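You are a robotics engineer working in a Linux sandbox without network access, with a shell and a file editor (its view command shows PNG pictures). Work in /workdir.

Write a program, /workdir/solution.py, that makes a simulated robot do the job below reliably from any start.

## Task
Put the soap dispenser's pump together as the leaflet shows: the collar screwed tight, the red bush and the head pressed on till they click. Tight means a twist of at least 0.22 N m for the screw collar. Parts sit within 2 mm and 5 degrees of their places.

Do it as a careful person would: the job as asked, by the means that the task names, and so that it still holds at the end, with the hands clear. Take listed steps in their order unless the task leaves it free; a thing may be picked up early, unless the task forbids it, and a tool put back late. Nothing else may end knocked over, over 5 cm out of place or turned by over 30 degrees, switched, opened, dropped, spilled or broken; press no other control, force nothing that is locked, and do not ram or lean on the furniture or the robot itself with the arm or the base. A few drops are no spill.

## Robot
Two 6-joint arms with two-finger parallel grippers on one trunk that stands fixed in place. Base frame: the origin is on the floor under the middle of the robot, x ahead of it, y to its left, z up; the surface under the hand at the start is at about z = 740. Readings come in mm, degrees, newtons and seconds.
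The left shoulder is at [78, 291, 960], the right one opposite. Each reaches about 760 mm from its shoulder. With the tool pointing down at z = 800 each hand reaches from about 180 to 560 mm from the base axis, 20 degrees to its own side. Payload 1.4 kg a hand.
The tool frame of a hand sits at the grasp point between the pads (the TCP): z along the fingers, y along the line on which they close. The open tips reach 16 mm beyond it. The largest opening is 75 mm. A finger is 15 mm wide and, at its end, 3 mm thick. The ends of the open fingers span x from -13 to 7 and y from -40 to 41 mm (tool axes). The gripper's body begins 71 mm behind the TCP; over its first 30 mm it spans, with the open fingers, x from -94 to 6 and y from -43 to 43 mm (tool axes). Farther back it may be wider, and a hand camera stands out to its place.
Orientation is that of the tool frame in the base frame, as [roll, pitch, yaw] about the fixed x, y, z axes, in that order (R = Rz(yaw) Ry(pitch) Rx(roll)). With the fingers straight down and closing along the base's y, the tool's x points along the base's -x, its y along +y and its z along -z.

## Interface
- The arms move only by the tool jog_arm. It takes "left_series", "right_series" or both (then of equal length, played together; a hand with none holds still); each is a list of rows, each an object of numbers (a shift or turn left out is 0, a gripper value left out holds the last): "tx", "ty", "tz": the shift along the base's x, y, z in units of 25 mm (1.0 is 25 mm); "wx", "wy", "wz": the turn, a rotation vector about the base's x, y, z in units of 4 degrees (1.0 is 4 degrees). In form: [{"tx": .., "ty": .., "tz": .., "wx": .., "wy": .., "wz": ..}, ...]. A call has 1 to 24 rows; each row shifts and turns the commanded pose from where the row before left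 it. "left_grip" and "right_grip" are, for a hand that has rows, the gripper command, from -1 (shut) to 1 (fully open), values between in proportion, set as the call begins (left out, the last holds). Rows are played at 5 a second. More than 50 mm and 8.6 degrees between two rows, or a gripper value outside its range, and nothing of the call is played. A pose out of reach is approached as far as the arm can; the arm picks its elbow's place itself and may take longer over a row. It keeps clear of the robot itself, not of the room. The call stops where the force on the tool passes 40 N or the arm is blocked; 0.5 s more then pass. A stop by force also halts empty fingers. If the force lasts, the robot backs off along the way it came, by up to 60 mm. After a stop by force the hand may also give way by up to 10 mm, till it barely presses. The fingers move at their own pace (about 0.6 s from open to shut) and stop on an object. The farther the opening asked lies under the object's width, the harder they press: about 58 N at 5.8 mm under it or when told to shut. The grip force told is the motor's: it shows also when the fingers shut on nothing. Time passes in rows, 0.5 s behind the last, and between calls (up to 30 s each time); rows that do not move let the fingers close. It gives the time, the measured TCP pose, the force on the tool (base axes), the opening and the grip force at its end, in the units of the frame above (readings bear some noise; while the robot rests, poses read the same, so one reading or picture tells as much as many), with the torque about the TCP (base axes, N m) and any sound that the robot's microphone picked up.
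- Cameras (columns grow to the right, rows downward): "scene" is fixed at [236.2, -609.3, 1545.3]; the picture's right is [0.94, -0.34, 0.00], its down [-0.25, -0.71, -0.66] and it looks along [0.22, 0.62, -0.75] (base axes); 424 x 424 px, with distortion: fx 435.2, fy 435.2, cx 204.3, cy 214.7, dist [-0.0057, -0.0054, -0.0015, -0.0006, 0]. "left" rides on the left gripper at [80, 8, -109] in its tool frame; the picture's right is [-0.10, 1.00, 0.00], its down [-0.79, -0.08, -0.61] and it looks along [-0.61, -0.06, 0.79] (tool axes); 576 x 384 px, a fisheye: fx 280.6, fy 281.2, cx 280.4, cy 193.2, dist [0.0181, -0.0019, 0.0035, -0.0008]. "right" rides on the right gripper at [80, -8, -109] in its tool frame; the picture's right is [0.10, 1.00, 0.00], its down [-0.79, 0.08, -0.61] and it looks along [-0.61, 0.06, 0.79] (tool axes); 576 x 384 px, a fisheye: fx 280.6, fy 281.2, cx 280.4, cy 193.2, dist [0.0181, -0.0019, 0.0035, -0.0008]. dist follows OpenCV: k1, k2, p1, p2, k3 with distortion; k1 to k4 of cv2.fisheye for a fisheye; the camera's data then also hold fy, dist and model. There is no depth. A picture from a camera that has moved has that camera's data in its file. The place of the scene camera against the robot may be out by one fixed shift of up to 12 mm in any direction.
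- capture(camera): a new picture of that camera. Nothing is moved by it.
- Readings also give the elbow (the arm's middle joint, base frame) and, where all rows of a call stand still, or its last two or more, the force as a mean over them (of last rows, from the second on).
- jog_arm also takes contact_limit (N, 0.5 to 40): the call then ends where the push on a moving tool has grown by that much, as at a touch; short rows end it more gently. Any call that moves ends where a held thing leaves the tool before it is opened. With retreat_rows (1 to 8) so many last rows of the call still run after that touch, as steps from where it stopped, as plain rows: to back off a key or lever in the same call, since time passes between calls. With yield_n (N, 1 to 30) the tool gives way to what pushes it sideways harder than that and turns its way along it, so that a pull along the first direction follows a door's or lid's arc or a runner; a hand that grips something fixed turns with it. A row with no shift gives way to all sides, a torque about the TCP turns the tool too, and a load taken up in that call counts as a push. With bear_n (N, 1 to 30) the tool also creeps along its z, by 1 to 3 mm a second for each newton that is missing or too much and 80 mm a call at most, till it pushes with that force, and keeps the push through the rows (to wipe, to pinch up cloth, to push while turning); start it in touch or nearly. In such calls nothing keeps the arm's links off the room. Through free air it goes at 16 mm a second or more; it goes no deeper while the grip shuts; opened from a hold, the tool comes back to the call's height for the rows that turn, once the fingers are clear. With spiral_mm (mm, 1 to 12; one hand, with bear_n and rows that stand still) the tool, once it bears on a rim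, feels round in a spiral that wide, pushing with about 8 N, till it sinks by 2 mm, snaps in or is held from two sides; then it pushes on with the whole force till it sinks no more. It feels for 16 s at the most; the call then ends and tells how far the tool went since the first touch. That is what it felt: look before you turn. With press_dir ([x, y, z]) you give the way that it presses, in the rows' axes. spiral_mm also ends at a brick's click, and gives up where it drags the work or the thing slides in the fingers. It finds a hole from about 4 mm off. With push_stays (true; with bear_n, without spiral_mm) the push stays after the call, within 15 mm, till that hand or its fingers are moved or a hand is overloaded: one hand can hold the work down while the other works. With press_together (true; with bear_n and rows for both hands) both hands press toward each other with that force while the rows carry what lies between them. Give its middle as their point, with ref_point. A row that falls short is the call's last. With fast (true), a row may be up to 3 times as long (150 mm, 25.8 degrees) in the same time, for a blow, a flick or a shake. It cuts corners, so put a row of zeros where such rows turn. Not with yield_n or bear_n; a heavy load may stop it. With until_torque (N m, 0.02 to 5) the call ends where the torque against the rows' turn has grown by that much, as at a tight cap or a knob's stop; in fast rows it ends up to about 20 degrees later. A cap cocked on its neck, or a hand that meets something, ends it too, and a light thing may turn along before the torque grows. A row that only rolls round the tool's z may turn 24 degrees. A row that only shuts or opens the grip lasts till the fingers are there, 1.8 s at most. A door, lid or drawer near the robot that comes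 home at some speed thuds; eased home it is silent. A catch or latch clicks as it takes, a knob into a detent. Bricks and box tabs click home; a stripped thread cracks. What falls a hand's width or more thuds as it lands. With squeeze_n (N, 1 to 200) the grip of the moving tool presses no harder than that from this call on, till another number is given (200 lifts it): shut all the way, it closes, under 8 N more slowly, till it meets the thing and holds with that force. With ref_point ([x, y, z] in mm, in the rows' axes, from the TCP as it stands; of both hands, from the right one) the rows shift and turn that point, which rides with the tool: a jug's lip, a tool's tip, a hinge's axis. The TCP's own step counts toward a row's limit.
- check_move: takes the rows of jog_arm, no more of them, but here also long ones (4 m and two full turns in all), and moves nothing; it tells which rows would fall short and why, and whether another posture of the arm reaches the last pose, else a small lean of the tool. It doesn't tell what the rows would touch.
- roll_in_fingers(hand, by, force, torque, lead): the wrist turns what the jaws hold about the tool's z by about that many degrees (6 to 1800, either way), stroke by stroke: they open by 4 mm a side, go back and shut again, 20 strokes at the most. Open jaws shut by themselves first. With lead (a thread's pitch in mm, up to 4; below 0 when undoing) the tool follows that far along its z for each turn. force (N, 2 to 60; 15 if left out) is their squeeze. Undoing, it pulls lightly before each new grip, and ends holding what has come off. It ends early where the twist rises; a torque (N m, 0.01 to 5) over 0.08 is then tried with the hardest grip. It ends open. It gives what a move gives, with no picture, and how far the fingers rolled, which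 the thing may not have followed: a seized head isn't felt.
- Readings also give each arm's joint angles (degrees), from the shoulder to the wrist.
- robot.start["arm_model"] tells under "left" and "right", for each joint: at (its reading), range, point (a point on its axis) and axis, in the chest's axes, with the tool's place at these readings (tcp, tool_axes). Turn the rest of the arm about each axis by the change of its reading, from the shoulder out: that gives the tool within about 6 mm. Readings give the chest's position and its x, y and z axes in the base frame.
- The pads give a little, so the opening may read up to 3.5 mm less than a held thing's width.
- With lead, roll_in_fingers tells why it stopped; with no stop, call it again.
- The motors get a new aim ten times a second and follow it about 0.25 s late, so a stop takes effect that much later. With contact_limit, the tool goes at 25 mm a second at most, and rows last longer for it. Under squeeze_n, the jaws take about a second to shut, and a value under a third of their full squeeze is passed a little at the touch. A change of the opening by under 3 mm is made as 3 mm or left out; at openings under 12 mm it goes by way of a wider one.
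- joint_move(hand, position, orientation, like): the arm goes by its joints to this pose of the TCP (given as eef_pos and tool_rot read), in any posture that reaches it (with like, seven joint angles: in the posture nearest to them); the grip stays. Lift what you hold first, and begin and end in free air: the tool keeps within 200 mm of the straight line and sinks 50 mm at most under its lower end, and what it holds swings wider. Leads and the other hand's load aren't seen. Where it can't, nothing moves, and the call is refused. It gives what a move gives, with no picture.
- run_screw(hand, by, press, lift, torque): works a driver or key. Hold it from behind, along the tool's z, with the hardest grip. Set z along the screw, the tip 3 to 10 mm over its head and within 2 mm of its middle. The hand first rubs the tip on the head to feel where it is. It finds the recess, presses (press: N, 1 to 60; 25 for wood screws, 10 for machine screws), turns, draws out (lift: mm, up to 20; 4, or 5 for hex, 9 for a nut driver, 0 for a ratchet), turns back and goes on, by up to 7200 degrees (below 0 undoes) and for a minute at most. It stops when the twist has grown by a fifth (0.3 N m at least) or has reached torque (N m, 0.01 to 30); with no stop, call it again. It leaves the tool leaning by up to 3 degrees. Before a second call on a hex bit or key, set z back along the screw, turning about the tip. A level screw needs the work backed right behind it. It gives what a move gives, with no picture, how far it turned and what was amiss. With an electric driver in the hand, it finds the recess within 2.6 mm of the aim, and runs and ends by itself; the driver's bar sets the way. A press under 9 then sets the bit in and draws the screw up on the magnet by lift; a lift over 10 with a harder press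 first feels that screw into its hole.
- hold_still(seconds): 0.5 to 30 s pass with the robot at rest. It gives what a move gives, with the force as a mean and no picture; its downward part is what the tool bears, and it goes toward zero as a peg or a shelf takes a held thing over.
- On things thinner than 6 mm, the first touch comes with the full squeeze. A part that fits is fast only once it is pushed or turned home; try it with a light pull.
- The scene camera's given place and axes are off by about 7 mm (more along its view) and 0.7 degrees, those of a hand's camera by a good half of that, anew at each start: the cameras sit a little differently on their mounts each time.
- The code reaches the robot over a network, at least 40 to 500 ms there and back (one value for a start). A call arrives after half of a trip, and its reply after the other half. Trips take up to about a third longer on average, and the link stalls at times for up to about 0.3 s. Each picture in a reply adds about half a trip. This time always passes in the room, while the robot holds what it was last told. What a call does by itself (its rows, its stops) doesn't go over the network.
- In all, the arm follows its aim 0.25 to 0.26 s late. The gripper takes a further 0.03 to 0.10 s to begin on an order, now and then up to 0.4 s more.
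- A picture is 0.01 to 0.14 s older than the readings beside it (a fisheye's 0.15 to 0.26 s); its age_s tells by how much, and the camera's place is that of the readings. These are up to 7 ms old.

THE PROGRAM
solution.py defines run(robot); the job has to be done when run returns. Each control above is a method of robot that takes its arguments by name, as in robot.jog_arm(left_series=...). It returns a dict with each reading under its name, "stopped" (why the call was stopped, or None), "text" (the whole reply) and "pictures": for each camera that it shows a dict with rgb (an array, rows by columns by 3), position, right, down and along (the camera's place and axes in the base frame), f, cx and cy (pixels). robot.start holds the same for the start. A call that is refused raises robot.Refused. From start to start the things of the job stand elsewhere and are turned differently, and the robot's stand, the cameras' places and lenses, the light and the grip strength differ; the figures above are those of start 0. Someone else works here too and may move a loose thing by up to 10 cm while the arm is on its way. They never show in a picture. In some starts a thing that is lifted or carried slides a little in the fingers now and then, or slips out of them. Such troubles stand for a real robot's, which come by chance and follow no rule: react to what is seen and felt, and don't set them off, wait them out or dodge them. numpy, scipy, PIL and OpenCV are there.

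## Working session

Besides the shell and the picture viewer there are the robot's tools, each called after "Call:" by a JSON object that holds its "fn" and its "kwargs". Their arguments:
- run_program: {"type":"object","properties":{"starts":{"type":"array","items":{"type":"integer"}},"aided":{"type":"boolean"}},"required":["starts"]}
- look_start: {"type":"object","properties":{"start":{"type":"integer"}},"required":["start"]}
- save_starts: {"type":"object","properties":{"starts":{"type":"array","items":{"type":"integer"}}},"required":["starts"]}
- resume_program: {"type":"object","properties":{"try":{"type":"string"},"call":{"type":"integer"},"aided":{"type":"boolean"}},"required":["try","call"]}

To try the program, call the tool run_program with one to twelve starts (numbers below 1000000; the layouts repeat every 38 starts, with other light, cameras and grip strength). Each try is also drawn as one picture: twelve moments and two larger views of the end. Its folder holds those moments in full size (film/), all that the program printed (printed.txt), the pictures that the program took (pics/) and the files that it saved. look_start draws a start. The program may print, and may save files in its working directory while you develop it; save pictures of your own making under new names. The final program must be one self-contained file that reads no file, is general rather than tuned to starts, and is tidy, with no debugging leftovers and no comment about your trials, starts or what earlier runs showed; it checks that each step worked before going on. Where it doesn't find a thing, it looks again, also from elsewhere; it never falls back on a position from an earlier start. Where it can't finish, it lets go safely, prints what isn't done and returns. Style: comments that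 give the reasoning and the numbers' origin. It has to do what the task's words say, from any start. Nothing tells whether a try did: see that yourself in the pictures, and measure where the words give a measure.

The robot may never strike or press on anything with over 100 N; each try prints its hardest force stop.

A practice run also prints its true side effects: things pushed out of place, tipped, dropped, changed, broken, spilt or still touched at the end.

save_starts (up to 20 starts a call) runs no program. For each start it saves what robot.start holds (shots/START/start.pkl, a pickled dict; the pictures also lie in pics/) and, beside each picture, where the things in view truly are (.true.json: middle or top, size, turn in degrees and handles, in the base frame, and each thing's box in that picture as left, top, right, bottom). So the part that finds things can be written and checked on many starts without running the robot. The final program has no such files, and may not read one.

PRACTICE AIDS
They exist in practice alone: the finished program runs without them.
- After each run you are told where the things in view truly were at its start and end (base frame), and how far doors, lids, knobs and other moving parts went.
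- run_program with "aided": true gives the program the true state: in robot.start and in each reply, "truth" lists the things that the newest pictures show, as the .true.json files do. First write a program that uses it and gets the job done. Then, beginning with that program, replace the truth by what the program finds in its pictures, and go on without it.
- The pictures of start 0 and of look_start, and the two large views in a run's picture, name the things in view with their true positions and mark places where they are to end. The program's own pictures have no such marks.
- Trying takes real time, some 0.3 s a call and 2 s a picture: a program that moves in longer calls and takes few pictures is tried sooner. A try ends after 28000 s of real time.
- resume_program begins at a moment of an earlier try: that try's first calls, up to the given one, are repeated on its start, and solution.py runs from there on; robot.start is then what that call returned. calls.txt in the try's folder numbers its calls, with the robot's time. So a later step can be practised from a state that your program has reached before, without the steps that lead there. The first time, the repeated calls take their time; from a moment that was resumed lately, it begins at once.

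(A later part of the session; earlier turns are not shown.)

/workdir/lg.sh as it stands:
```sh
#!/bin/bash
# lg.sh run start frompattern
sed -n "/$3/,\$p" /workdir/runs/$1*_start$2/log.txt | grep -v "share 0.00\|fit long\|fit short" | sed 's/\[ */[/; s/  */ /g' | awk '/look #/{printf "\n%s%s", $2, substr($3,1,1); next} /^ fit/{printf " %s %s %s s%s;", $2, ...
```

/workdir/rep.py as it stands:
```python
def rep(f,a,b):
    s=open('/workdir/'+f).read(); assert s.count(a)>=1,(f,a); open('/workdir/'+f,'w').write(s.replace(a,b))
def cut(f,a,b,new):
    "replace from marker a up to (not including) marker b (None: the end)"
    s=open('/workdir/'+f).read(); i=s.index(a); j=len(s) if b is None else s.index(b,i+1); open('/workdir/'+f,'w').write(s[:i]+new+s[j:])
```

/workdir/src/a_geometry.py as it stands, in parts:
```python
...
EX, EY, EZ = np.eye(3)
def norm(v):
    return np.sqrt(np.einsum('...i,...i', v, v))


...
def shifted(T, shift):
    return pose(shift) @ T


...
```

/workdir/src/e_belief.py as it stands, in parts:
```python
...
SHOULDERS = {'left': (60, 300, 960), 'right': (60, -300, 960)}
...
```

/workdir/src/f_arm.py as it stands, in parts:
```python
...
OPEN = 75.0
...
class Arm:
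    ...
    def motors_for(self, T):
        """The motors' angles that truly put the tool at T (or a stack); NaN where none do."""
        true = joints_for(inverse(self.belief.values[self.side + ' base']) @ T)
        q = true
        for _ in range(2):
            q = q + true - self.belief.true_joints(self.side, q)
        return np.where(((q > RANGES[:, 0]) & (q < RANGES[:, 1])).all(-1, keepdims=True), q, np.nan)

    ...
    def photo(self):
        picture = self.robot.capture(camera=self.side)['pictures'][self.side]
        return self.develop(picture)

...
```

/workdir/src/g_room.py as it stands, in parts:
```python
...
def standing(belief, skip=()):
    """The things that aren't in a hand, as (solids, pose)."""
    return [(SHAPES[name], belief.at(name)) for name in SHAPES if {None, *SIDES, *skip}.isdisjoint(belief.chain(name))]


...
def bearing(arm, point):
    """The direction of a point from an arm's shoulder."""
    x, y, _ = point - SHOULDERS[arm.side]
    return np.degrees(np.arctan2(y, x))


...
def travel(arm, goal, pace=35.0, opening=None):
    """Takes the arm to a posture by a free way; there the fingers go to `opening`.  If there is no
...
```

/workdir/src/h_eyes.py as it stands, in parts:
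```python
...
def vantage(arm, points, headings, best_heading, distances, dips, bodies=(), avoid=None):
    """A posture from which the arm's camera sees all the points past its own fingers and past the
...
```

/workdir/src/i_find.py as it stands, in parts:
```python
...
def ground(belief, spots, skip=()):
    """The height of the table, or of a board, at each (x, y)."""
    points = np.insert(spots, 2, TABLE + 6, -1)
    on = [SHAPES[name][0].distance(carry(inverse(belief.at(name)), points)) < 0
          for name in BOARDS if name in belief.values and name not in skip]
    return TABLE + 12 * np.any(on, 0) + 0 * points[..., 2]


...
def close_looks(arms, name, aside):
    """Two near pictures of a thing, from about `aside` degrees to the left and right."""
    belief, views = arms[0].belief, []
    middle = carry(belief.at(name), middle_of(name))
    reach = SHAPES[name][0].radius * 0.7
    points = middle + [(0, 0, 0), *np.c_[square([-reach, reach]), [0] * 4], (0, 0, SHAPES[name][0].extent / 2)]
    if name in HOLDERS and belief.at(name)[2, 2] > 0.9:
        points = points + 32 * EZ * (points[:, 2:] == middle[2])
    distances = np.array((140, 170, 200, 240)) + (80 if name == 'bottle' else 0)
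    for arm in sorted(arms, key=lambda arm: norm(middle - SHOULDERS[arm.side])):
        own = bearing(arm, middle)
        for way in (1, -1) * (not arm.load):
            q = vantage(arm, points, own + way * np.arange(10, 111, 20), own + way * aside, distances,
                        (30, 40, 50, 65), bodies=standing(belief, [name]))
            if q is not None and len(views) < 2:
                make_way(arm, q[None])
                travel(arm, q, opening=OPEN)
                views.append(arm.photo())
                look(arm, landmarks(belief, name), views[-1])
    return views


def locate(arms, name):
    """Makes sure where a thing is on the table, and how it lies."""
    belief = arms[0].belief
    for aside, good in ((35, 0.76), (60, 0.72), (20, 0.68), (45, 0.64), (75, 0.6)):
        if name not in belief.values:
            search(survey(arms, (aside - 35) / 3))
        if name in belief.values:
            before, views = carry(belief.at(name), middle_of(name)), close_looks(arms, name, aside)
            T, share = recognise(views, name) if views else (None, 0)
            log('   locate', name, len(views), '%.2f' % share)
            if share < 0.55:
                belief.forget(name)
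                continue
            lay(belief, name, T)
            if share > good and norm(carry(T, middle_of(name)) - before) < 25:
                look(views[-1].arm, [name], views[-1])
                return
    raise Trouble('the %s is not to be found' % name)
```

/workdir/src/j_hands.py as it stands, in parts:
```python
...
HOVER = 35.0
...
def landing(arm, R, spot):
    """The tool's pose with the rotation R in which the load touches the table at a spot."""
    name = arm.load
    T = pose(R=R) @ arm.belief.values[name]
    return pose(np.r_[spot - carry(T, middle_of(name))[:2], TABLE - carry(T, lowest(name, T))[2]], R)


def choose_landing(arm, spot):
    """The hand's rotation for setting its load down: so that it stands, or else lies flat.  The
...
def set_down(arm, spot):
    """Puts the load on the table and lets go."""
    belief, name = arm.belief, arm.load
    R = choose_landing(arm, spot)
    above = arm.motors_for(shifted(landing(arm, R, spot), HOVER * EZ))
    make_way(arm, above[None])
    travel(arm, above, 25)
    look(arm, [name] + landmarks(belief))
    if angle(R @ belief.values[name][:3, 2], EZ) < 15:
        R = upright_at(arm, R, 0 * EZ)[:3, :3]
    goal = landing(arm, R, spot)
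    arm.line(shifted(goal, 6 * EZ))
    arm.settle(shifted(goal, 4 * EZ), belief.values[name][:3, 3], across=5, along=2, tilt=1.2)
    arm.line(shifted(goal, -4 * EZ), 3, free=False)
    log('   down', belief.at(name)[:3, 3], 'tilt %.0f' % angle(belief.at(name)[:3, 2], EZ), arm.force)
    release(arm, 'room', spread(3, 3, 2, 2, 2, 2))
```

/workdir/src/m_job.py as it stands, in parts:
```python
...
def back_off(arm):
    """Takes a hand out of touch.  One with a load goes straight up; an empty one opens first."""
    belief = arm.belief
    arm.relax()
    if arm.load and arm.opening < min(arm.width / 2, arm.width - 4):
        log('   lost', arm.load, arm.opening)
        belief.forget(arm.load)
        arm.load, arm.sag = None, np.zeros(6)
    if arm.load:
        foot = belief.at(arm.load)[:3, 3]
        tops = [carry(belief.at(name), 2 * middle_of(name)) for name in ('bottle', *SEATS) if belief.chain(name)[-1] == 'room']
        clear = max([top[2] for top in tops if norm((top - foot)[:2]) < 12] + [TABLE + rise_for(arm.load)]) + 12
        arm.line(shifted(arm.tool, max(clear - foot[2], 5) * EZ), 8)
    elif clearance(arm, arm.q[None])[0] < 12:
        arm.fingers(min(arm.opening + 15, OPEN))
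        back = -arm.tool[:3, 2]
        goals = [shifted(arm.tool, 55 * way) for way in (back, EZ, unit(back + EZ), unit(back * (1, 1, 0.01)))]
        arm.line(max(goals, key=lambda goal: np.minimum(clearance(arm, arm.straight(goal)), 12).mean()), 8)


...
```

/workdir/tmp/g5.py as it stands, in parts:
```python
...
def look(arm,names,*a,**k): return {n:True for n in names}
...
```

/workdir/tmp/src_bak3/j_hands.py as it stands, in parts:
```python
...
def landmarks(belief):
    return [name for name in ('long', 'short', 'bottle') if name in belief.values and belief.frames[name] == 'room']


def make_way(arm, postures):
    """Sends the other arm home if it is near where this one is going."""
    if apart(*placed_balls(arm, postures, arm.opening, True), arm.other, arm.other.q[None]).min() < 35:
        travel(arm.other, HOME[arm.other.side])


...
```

```bash
cd /workdir && python3 - <<'E'
from rep import rep,cut
cut('src/i_find.py',"    distances = np.array((140, 170, 200, 240))","def locate","""    # A thing that leans on a board has some of these points inside the board.
    points[:, 2] = np.maximum(points[:, 2], ground(belief, points[:, :2]) + 3)
    distances = np.array((140, 170, 200, 240)) + (80 if name == 'bottle' else 0)
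    able = sorted((arm for arm in arms if not arm.load), key=lambda arm: norm(middle - SHOULDERS[arm.side]))
    for bodies, arm, way in itertools.product((standing(belief, [name]), ()), able, (1, -1)):
        own = bearing(arm, middle)
        q = vantage(arm, points, own + way * np.arange(10, 111, 20), own + way * aside, distances, (30, 40, 50, 65), bodies)
        if q is not None:
            make_way(arm, q[None])
            travel(arm, q, opening=OPEN)
            views.append(arm.photo())
            look(arm, landmarks(belief, name), views[-1])
            if len(views) == 2:
                break
    return views


""")
cut('src/j_hands.py',"    R = choose_landing(arm, spot)\n    above","    goal = landing(arm, R, spot)","""    # The first picture over the spot may show that the load hangs otherwise than was thought.
    for _ in range(2):
        R = choose_landing(arm, spot)
        above = arm.motors_for(shifted(landing(arm, R, spot), HOVER * EZ))
        make_way(arm, above[None])
        travel(arm, above, 25)
        look(arm, [name] + landmarks(belief))
""")
rep('src/m_job.py',"arm.opening < min(arm.width / 2, arm.width - 4):","arm.opening < 2.5:")
E
head -30 src/a_geometry.py; ./lg.sh 048 14 "CHECKPOINT bush" 260 | sed -n '1,/CHECKPOINT screw/p' | grep -v "^ try\|lower\|press\|lined\|dipped" | head -90
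```

```text
import collections
import copy

import cv2
import numpy as np
from scipy.sparse.csgraph import dijkstra
from scipy.spatial import ConvexHull
from scipy.spatial.distance import cdist
from scipy.spatial.transform import Rotation

# ======================================================================================
# Geometry.  Millimetres and degrees throughout; a pose is a 4 x 4 matrix.
# ======================================================================================

EX, EY, EZ = np.eye(3)


def norm(v):
    return np.sqrt(np.einsum('...i,...i', v, v))


def unit(v):
    return v / (norm(v)[..., None] + 1e-12)


def turn(vector):
    """Rotation matrix of a rotation vector."""
    return cv2.Rodrigues(np.radians(np.asarray(vector, float)))[0]



CHECKPOINT bush call 784 real 1715 cpu 332
#331r
#332r
 locate bush 2 0.89
#332r bush 184 0.92 s1.5;
 bush belief [538.85 -9.97 747.8 ] tilt 180.0 sd [1.12 0.95 0.45] truth [527.0, -6.0, 747.0] 180 [740.0, 755.0]
grasp bush right cost 2.9 opening 30 pitch 150
#333r bush 136 0.96 s1.3;
#334r bush 153 0.94 s2.2;
#335r bush 159 0.92 s1.6;
 at grip True [-0.07 0.41 -0.07 -0.2 0.46 -0.04]
 shut 19.6 27.7
TROUBLE ('bush',) the fingers did not close on the bush
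#336r
#337r
 locate bush 2 0.92
#337r bush 189 0.93 s2.1;
 bush belief [539.46 -10. 747.91] tilt 180.0 sd [1.03 0.84 0.45] truth [529.0, -6.0, 748.0] 179 [740.0, 755.0]
grasp bush right cost 3.7 opening 35 pitch 130
#338r bush 121 0.94 s2.9;
#339r bush 133 0.93 s1.8;
#340r bush 142 0.74 s1.1; bush* 142 0.77 s1.2;
 at grip True [-0.3 -0. 0.33 -2.65 -0.85 -1.82]
 shut 20.2 27.2
#341r bush 134 0.80 s1.1;
 in hand bush lean 130 tips 0.3 opening 20.2 [-1.11 0.06 8.78]
#342r bush 134 0.74 s0.8; bush* 106 0.57 s1.3;
grasp bush left cost 8.9 opening 35 pitch 30
#343l bush 109 0.92 s4.0; bush* 111 0.94 s1.3; bottle 253 0.92 s1.1;
#344l bush 123 0.85 s2.5; bottle 256 0.93 s0.9;
#345l bush 127 0.86 s1.5;
 at grip True [-0.11 0.38 -0.41 -0.04 0.2 0.17]
 shut 20.5 27.5
#346l bush 136 0.77 s0.6;
 in hand bush lean 30 tips 7.3 opening 20.5 [10.22 -0.15 21.73]
#347r bottle 222 0.88 s0.6;
#348r bush 48 0.90 s3.6;
#349l bush 132 0.68 s1.1; bush* 128 0.73 s1.5;
 in hand bush lean 30 tips 8.6 opening 20.5 [8.67 -0.25 24.26]
#350r bush 52 0.91 s1.4; piston 68 0.96 s1.1;
#351l bush 130 0.65 s1.1; bush* 124 0.50 s1.5; piston 87 0.85 s1.1;
#352r bush 51 0.82 s0.9; piston 64 0.84 s0.8;
#353l bush 130 0.62 s1.1; bush* 118 0.64 s2.4; piston 57 0.93 s1.4;
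 in hand bush lean 30 tips 8.6 opening 20.5 [8.72 -0.24 24.16]
#354r bush 49 0.81 s1.7; barrel 100 0.88 s0.8;
#355l bush 112 0.70 s1.1; bush* 109 0.66 s0.5; barrel 199 0.93 s1.0;
#356r bush 45 0.89 s0.9; barrel 90 0.93 s1.7;
#357l bush 111 0.71 s1.4; bush* 118 0.68 s1.2; barrel 145 0.91 s2.3;
 in [-0.18 0.49 -0.23] [-0.2 1.8 1.2]
#358r bush 37 0.83 s1.6;
 ! 872 jog_arm None | heard: snap
#359r bottle 220 0.92 s1.5; bush 57 0.98 s0.5;
#360l bottle 144 0.86 s2.3; bush 85 0.96 s2.2;
 seated bush [True, True] [ 0.1 -0.78 153.03] tilt 0.5
SEATED bush True
 bush belief [339.32 -15.69 902.15] tilt 0.5 sd [0.73 0.85 0.4 ] truth [327.0, -11.0, 900.0] 0 [892.0, 907.0]
 bottle belief [339.11 -14.61 812.63] tilt 0.2 sd [0.78 0.78 0.24] truth [328.0, -11.0, 811.0] 0 [740.0, 882.0]
CHECKPOINT collar call 877 real 1874 cpu 360
#361l bottle 117 0.78 s0.6;
#362l bottle 381 0.96 s0.8;
 locate collar 2 0.92
#362l collar 319 0.93 s1.0;
 collar belief [370.1 71.43 751.53] tilt 0.0 sd [0.85 0.81 0.45] truth [358.0, 76.0, 751.0] 0 [740.0, 763.0]
grasp collar left cost 3.7 opening 55 pitch 35
#363l collar* 228 0.10 s3.2; bottle 234 1.08 s0.5;
TROUBLE ('collar',) the collar is not where it was
#364l bottle 116 0.78 s0.5;
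#365l bottle 388 0.96 s0.7;
 locate collar 2 0.93
#366l bottle 40 1.03 s0.3;
#367l bottle 152 0.89 s0.5;
 locate collar 2 0.91
#367l collar 321 0.91 s1.0;
 collar belief [363.56 125.92 751.56] tilt 0.0 sd [0.84 0.78 0.45] truth [351.0, 130.0, 751.0] 0 [740.0, 763.0]
grasp collar left cost 2.5 opening 55 pitch 15
#368l collar 264 0.99 s1.5; bottle 312 1.06 s0.5;
#369l collar 292 0.93 s0.8; bottle 319 1.04 s0.4;
#370l collar 310 0.95 s0.8;
 at grip True [0.85 0.08 -0.2 -0.04 0.12 -1.17]
 shut 39.8 16.1
#371l collar 306 0.95 s1.0;
 in hand collar lean 15 tips 7.7 opening 39.8 [5.5 -0.1 23.48]
#372r bottle 178 0.88 s0.8;
#373r collar 81 0.90 s1.7;
#374l collar 305 0.77 s0.8;
 in hand collar lean 16 tips 7.6 opening 39.8 [5.8 -0.06 23.38]
#375r collar 79 0.80 s2.3; bottle 177 0.82 s1.6;
#376l collar 258 0.80 s0.8; bottle 364 0.94 s1.2;
#377r collar 77 0.77 s2.1; bottle 179 0.81 s1.4;
```

```bash
cd /workdir && wc -l src/*.py && head -30 src/a_geometry.py && grep -n "itertools" src/*.py && cat build.py
```

```text
    84 src/a_geometry.py
   152 src/b_solids.py
    64 src/c_parts.py
   256 src/d_view.py
   202 src/e_belief.py
   210 src/f_arm.py
   193 src/g_room.py
   110 src/h_eyes.py
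   382 src/i_find.py
   340 src/j_hands.py
   214 src/k_fit.py
   138 src/l_screw.py
   199 src/m_job.py
  2544 total
import collections
import copy

import cv2
import numpy as np
from scipy.sparse.csgraph import dijkstra
from scipy.spatial import ConvexHull
from scipy.spatial.distance import cdist
from scipy.spatial.transform import Rotation

# ======================================================================================
# Geometry.  Millimetres and degrees throughout; a pose is a 4 x 4 matrix.
# ======================================================================================

EX, EY, EZ = np.eye(3)


def norm(v):
    return np.sqrt(np.einsum('...i,...i', v, v))


def unit(v):
    return v / (norm(v)[..., None] + 1e-12)


def turn(vector):
    """Rotation matrix of a rotation vector."""
    return cv2.Rodrigues(np.radians(np.asarray(vector, float)))[0]


src/i_find.py:352:    for bodies, arm, way in itertools.product((standing(belief, [name]), ()), able, (1, -1)):
import sys,glob,base64,zlib,pickle
s=''.join(open(f).read() for f in sorted(glob.glob('/workdir/src/*.py')))+('\nCK=[]\n' if sys.argv[1:] else '')
for f in sys.argv[1:]:
    if f.endswith('.pkl'):
        raw=open(f,'rb').read(); s+='\nCK.append(%r)\n'%base64.b64encode(zlib.compress(raw)); print(f,'resume at call',pickle.loads(raw)['calls'])
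    else: s+=open(f).read()
open('/workdir/solution.py','w').write(s); compile(s,'solution.py','exec'); print(len(s.split('\n')),'lines')
```

```bash
cd /workdir && sed -i 's/^import copy$/import copy\nimport itertools/' src/a_geometry.py && cat src/a_geometry.py src/b_solids.py src/c_parts.py
```

```text
import collections
import copy
import itertools

import cv2
import numpy as np
from scipy.sparse.csgraph import dijkstra
from scipy.spatial import ConvexHull
from scipy.spatial.distance import cdist
from scipy.spatial.transform import Rotation

# ======================================================================================
# Geometry.  Millimetres and degrees throughout; a pose is a 4 x 4 matrix.
# ======================================================================================

EX, EY, EZ = np.eye(3)


def norm(v):
    return np.sqrt(np.einsum('...i,...i', v, v))


def unit(v):
    return v / (norm(v)[..., None] + 1e-12)


def turn(vector):
    """Rotation matrix of a rotation vector."""
    return cv2.Rodrigues(np.radians(np.asarray(vector, float)))[0]


def turn_vector(R):
    """Rotation vector of a rotation matrix (OpenCV's own rounds small turns to zero)."""
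    sine = np.array([R[2, 1] - R[1, 2], R[0, 2] - R[2, 0], R[1, 0] - R[0, 1]]) / 2
    cosine = (np.trace(R) - 1) / 2
    if cosine < -0.9:
        return np.degrees(cv2.Rodrigues(np.ascontiguousarray(R))[0].ravel())
    return unit(sine) * np.degrees(np.arctan2(norm(sine), cosine))


def angle(a, b):
    return np.degrees(np.arctan2(norm(np.cross(a, b)), np.sum(a * b, -1)))


def swing(a, b):
    """The least rotation that takes direction a to direction b."""
    axis = np.cross(a, b)
    if norm(axis) < 1e-9:
        axis = np.cross(a, EX if abs(a[0]) < 0.9 else EY)
    return turn(unit(axis) * angle(a, b))


def pose(place=(0, 0, 0), R=np.eye(3)):
    T = np.eye(4)
    T[:3, :3], T[:3, 3] = R, place
    return T


def inverse(T):
    return pose(-T[:3, :3].T @ T[:3, 3], T[:3, :3].T)


def carry(T, points):
    return np.asarray(points, float) @ T[:3, :3].T + T[:3, 3]


def nudge(T, step):
    """T after a small step (shift, rotation vector) in its own axes."""
    return T @ pose(step[:3], turn(step[3:]))


def gap(A, B):
    """The step that nudges A to B."""
    D = inverse(A) @ B
    return np.r_[D[:3, 3], turn_vector(D[:3, :3])]


def shifted(T, shift):
    return pose(shift) @ T


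def slopes(function, size, h=1e-3):
    """Jacobian at zero of a function of `size` numbers."""
    at_zero = function(np.zeros(size))
    return np.array([function(h * e) - at_zero for e in np.eye(size)]).T / h


# ======================================================================================
# Solids: what a body of known shape looks like from a given eye, and what it hides.
# ======================================================================================

# An outline is a table with one row per point: its place, the edge's direction, the way
# out of the body (zero on a crease, which has the body on both sides), and the length of
# edge that the point stands for.
PLACE, ALONG, OUTWARD, LENGTH = slice(0, 3), slice(3, 6), slice(6, 9), 9
SKIN = 0.3          # a sight line has to go this deep into a body to count as blocked


class Solid:
    """Subclasses give `edges` (place, direction, the two face normals, length, convexity), and
    a ball that holds the body (`middle`, `extent`)."""

    def sharp_outline(self, eye):
        place, along, first, second, length, convex = self.edges
        sight = eye - place
        faces = np.sum(first * sight, 1) > 0, np.sum(second * sight, 1) > 0
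        rim = (faces[0] ^ faces[1]) & convex
        crease = faces[0] & faces[1] & (np.sum(first * second, 1) < 0.8)
        return np.c_[place, along, (first + second) * rim[:, None], length][rim | crease]

    def outline(self, eye):
        return self.sharp_outline(eye)


class Round(Solid):
    """A body turned about z.  The profile (radius, height) runs counter-clockwise."""

    CELLS = 8       # cells per mm of the table that says what lies inside

    def __init__(self, colour, profile, at=(0, 0, 0)):
        self.colour, self.at = colour, np.array(at, float)
        self.profile = V = np.array(profile, float)
        self.sides = np.roll(V, -1, 0) - V
        self.normals = unit(self.sides[:, ::-1] * [1, -1])
        self.low, self.high, self.radius = V[:, 1].min(), V[:, 1].max(), V[:, 0].max()
        rows = []
        for i, (r, z) in enumerate(V):
            count = int(2 * np.pi * r / 0.6)
            a = (np.arange(count) + 0.5) * 2 * np.pi / max(count, 1)
            out, one = np.c_[np.cos(a), np.sin(a), 0 * a], np.ones(count)
            m, n = self.normals[i - 1], self.normals[i]
            rows.append((self.at + r * out + z * EZ, np.cross(EZ, out), m[0] * out + m[1] * EZ,
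                         n[0] * out + n[1] * EZ, 0.6 * one, (m[0] * n[1] > m[1] * n[0]) & (one > 0)))
        self.edges = [np.concatenate(column) for column in zip(*rows)]
        self.middle = self.at + (self.low + self.high) / 2 * EZ
        self.extent = np.hypot(self.radius, (self.high - self.low) / 2)
        cells = np.zeros((int((self.high - self.low + 2) * self.CELLS),
                          int((self.radius + 1) * self.CELLS)), np.uint8)
        corners = (V - [0, self.low - 1]) * self.CELLS * 16
        cv2.fillPoly(cells, [corners.round().astype(np.int32)], 1, shift=4)
        self.cells = cv2.erode(cells, np.ones((2 * round(SKIN * self.CELLS) + 1,) * 2, np.uint8)) > 0

    def outline(self, eye):
        """The sharp edges, and the two lines where the sight grazes each outer wall."""
        rows = [self.sharp_outline(eye)]
        e = eye - self.at
        for (r, z), side, n in zip(self.profile, self.sides, self.normals):
            cosine = (r - n[1] * (e[2] - z) / n[0]) / (norm(e[:2]) + 1e-9) if n[0] > 1e-3 else 2
            if abs(cosine) >= 1:
                continue
            count = max(1, int(norm(side) / 0.6))
            share = (np.arange(count)[:, None] + 0.5) / count
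            for a in np.arctan2(e[1], e[0]) + np.arccos(cosine) * np.array([1, -1]):
                out = np.array([np.cos(a), np.sin(a), 0])
                along = side[0] * out + side[1] * EZ
                rest = np.r_[unit(along), n[0] * out + n[1] * EZ, norm(side) / count]
                rows.append(np.c_[self.at + r * out + z * EZ + share * along, np.tile(rest, (count, 1))])
        return np.vstack(rows)

    def blocks(self, points, eye):
        """Which of the points this body hides: the sight lines are walked through its hull."""
        P, D = points - self.at, unit(eye - points)
        a, b = np.sum(D[:, :2] ** 2, 1) + 1e-9, np.sum(P[:, :2] * D[:, :2], 1)
        root = np.sqrt(np.maximum(b * b - a * (np.sum(P[:, :2] ** 2, 1) - self.radius ** 2), 0))
        ends = np.sort((np.array([[self.low], [self.high]]) - P[:, 2]) / (D[:, 2] + 1e-9), 0)
        near = np.maximum(np.maximum((-b - root) / a, ends[0]), 0)
        far = np.minimum(np.minimum((root - b) / a, ends[1]), norm(eye - points))
        hit = far > near
        if hit.any():
            span = (far - near)[hit]
            steps = near[hit, None] + span[:, None] * np.linspace(0, 1, int(span.max() / 0.8) + 3)
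            Q = P[hit, None] + D[hit, None] * steps[..., None]
            i = ((Q[..., 2] - self.low + 1) * self.CELLS + 0.5).astype(int)
            j = (np.hypot(Q[..., 0], Q[..., 1]) * self.CELLS + 0.5).astype(int)
            hit[hit] = self.cells[i, j].any(1)
        return hit

    def distance(self, points):
        P = points - self.at
        d = np.c_[norm(P[:, :2]), P[:, 2]][:, None] - self.profile
        share = np.clip(np.sum(d * self.sides, 2) / np.sum(self.sides ** 2, 1), 0, 1)
        return norm(d - share[..., None] * self.sides).min(1)


class Block(Solid):
    """The convex hull of some corners."""

    def __init__(self, colour, corners, spacing=1.0):
        self.colour, self.corners = colour, np.array(corners, float)
        self.middle = self.corners.mean(0)
        self.extent = norm(self.corners - self.middle).max()
        hull = ConvexHull(self.corners)
        self.planes = np.unique(hull.equations.round(6), axis=0)
        rows = []
        for i, (triangle, neighbours) in enumerate(zip(hull.simplices, hull.neighbors)):
            for k, j in enumerate(neighbours):
                first, second = hull.equations[[i, j], :3]
                if i < j and first @ second < 0.9999:
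                    a, b = self.corners[np.delete(triangle, k)]
                    count = max(1, int(norm(b - a) / spacing))
                    share = (np.arange(count)[:, None] + 0.5) / count
                    rest = unit(b - a), first, second, norm(b - a) / count, True
                    rows.append([a + share * (b - a)] + [np.repeat([v], count, 0) for v in rest])
        self.edges = [np.concatenate(column) for column in zip(*rows)]

    def blocks(self, points, eye):
        start = points @ self.planes[:, :3].T + self.planes[:, 3] + SKIN
        end = self.planes[:, :3] @ eye + self.planes[:, 3] + SKIN
        crossing = start / (start - end + 1e-12)
        enters = np.where(start > 0, np.where(end > 0, 2, crossing), 0).max(1)
        leaves = np.where((start <= 0) & (end > 0), crossing, 1).min(1)
        return enters < leaves

    def distance(self, points):
        return (points @ self.planes[:, :3].T + self.planes[:, 3]).max(-1)


def box(colour, xs, ys, zs, spacing=1.0):
    return Block(colour, [(x, y, z) for x in xs for y in ys for z in zs], spacing)


def cup(colour, outer, inner, low, high, at=(0, 0, 0)):
    return Round(colour, [(inner, low), (outer, low), (outer, high), (inner, high)], at)


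def hidden(points, eye, bodies):
    """Which points the bodies [(solids, pose)] hide from the eye."""
    out = np.zeros(len(points), bool)
    for solids, T in bodies:
        back = inverse(T)
        P, e = carry(back, points), carry(back, eye)
        sight = unit(P - e)
        for solid in solids:
            near = ~out & (norm(np.cross(sight, solid.middle - e)) < solid.extent)
            if near.any():
                out[near] = solid.blocks(P[near], e)
    return out


# ======================================================================================
# The things of the job.
# ======================================================================================
DIM = dict(
    ring=dict(R=16.4, H=9.9, zf=5.9, rs=12.9, c=0.8, zc=2., ri=11.3),
    barrel=dict(R=16, H=80.2, r=10.8, ri=8.75, z1=68.7, z2=71.8, c=2.1, zc=4.),
    tube=dict(R=8.1, H=70, z=60, r=3, ri=6.5),
    ball=dict(R=6),
    spring=dict(R=8.0, H=36),
    piston=dict(R=8.25, H=66.8, z=12.1, r=4.7, c=.3, ct=1.0),
    bush=dict(R=10.6, H=15, z=5.8, rs=8.2, ri=5.1, c=.9, zc=2., rb=6.3, zi=9.),
    collar=dict(R=20.6, H=22.5, ri=11.7, t=2.1),
    head=dict(R=15.9, H=24.5, z=15.3, zc=11.7, r=8, L=41.2, w0=6.6, w1=3.55, a0=17.8, a1=17.4, b0=22.8, b1=22.6),
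    bottle=dict(R=30, H=142, z1=105.7, z2=124.2, r=16.5, ri=13.25, l1=34.2, l2=89.2, c=2.),
    long=dict(L=160, W=44.2, rs=7, rp=11.8, hp=20, rr=16.3, hr=19.6, rg=5.3, hg=25.6),
    short=dict(L=128, W=44.2, rb=13.7, ra=5, ha=18, rg=4.4, hg=31.4, rh=11.3, hh=20),
)
def make(name, **over):
    p = type('P', (), {**DIM[name], **over})
    if name == 'ring':
        return [Round('orange', [(p.ri, 0), (p.rs - p.c, 0), (p.rs, p.zc), (p.rs, p.zf), (p.R, p.zf), (p.R, p.H), (p.ri, p.H)])]
    if name == 'barrel':
        return [Round('white', [(4, 0), (p.r - p.c, 0), (p.r, p.zc), (p.r, p.z1), (p.R, p.z1), (p.R, p.z2), (p.r, p.z2), (p.r, p.H), (p.ri, p.H), (p.ri, 6), (4, 2)])]
    if name == 'tube':
        return [Round('yellow', [(0, 0), (p.r, 0), (p.r, p.z), (p.R, p.z), (p.R, p.H), (p.ri, p.H), (2, p.H - 6), (0, p.H - 6)])]
    if name == 'ball':
        return [Round('blue', [(p.R * np.sin(a), p.R * (1 - np.cos(a))) for a in np.linspace(0, np.pi, 19)])]
    if name == 'spring':
        return [Round('steel', [(0, 0), (p.R, 0), (p.R, p.H), (0, p.H)])]
    if name == 'piston':
        return [Round('grey', [(0, 0), (p.R - p.c, 0), (p.R, p.c), (p.R, p.z - p.c), (p.R - p.c, p.z), (p.r, p.z), (p.r, p.H - p.ct), (p.r - p.ct, p.H), (0, p.H)])]
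    if name == 'bush':
        return [Round('crimson', [(p.rb, 0), (p.rs - p.c, 0), (p.rs, p.zc), (p.rs, p.z), (p.R, p.z), (p.R, p.H), (p.ri, p.H), (p.ri, p.zi)])]
    if name == 'collar':
        return [Round('teal', [(17.5, 0), (p.R, 0), (p.R, p.H), (p.ri, p.H), (p.ri, p.H - p.t), (17.5, p.H - p.t)])]
    if name == 'head':
        return [Round('teal', [(5, 0), (p.r, 0), (p.r, p.zc), (p.R, p.z), (p.R, p.H), (0, p.H), (0, 12), (5, 12)]),
                Block('teal', [(y, s * w, z) for s in (1, -1) for w, y, z in ((p.w0, 13, p.a0), (p.w0, 13, p.b0), (p.w1, p.L, p.a1), (p.w1, p.L, p.b1))])]
    if name == 'bottle':
        return [Round('green', [(0, 0), (p.R - p.c, 0), (p.R, p.c), (p.R, p.l1), (0, p.l1)]),
                Round('teal', [(0, p.l1), (p.R + .1, p.l1), (p.R + .1, p.l2), (0, p.l2)]),
                Round('green', [(0, p.l2), (p.R, p.l2), (p.R, p.z1), (p.r, p.z2), (p.r, p.H), (p.ri, p.H), (p.ri, 100), (0, 100)])]
    if name == 'long':
        return [box('wood', (-p.L, p.L), (-p.W, p.W), (0, 12), 2), cup('wood', p.rs, 4, 12, 74, (128, 0, 0)), cup('wood', p.rp, p.rp - 2.5, 12, p.hp, (64, 0, 0)),
                cup('wood', p.rr, p.rr - 2.5, 12, p.hr), cup('wood', p.rg, 0, 12, p.hg, (-64, 0, 0))]
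    if name == 'short':
        return [box('wood', (-p.L, p.L), (-p.W, p.W), (0, 12), 2), cup('wood', p.rb, p.rb - 2.5, 12, 62, (-96, 0, 0)), cup('wood', p.ra, p.ra - 2, 12, p.ha, (-32, 0, 0)),
                cup('wood', p.rg, 0, 12, p.hg, (32, 0, 0)), cup('wood', p.rh, p.rh - 2.5, 12, p.hh, (96, 0, 0))]
SHAPES = {name: make(name) for name in DIM}
SHAPES['leaflet'] = [Block('white', [(x, y, z) for y in (-210, 210) for x, z in ((0, 0), (193, 0), (133, 265))], 4)]


def gripper(opening):
    """The fingers (a tip and a root each) and, last, the body behind them, in the tool's frame.
    A section gives z, the edge towards the camera and the far edge (x), inner and outer face (y)."""
    sections = [(15.1, 6.9, -5.9, -0.1, 2.6), (-12.9, 7.9, -29.6, 0.7, 6.8), (-58, 9.5, -67.8, 2.1, 23.7)]
    rings = [[(near, inner, z), (near, outer, z), (far, inner, z), (far, inner + 2, z)]
             for z, near, far, inner, outer in sections]
    fingers = [Block('black', (np.array(a + b) + [0, opening / 2, 0]) * [1, side, 1])
               for a, b in zip(rings, rings[1:]) for side in (1, -1)]
    reach = max(45, opening / 2 + 26)
    return fingers + [box('black', (-94, 11), (-reach, reach), (-130, -53), 20)]
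```

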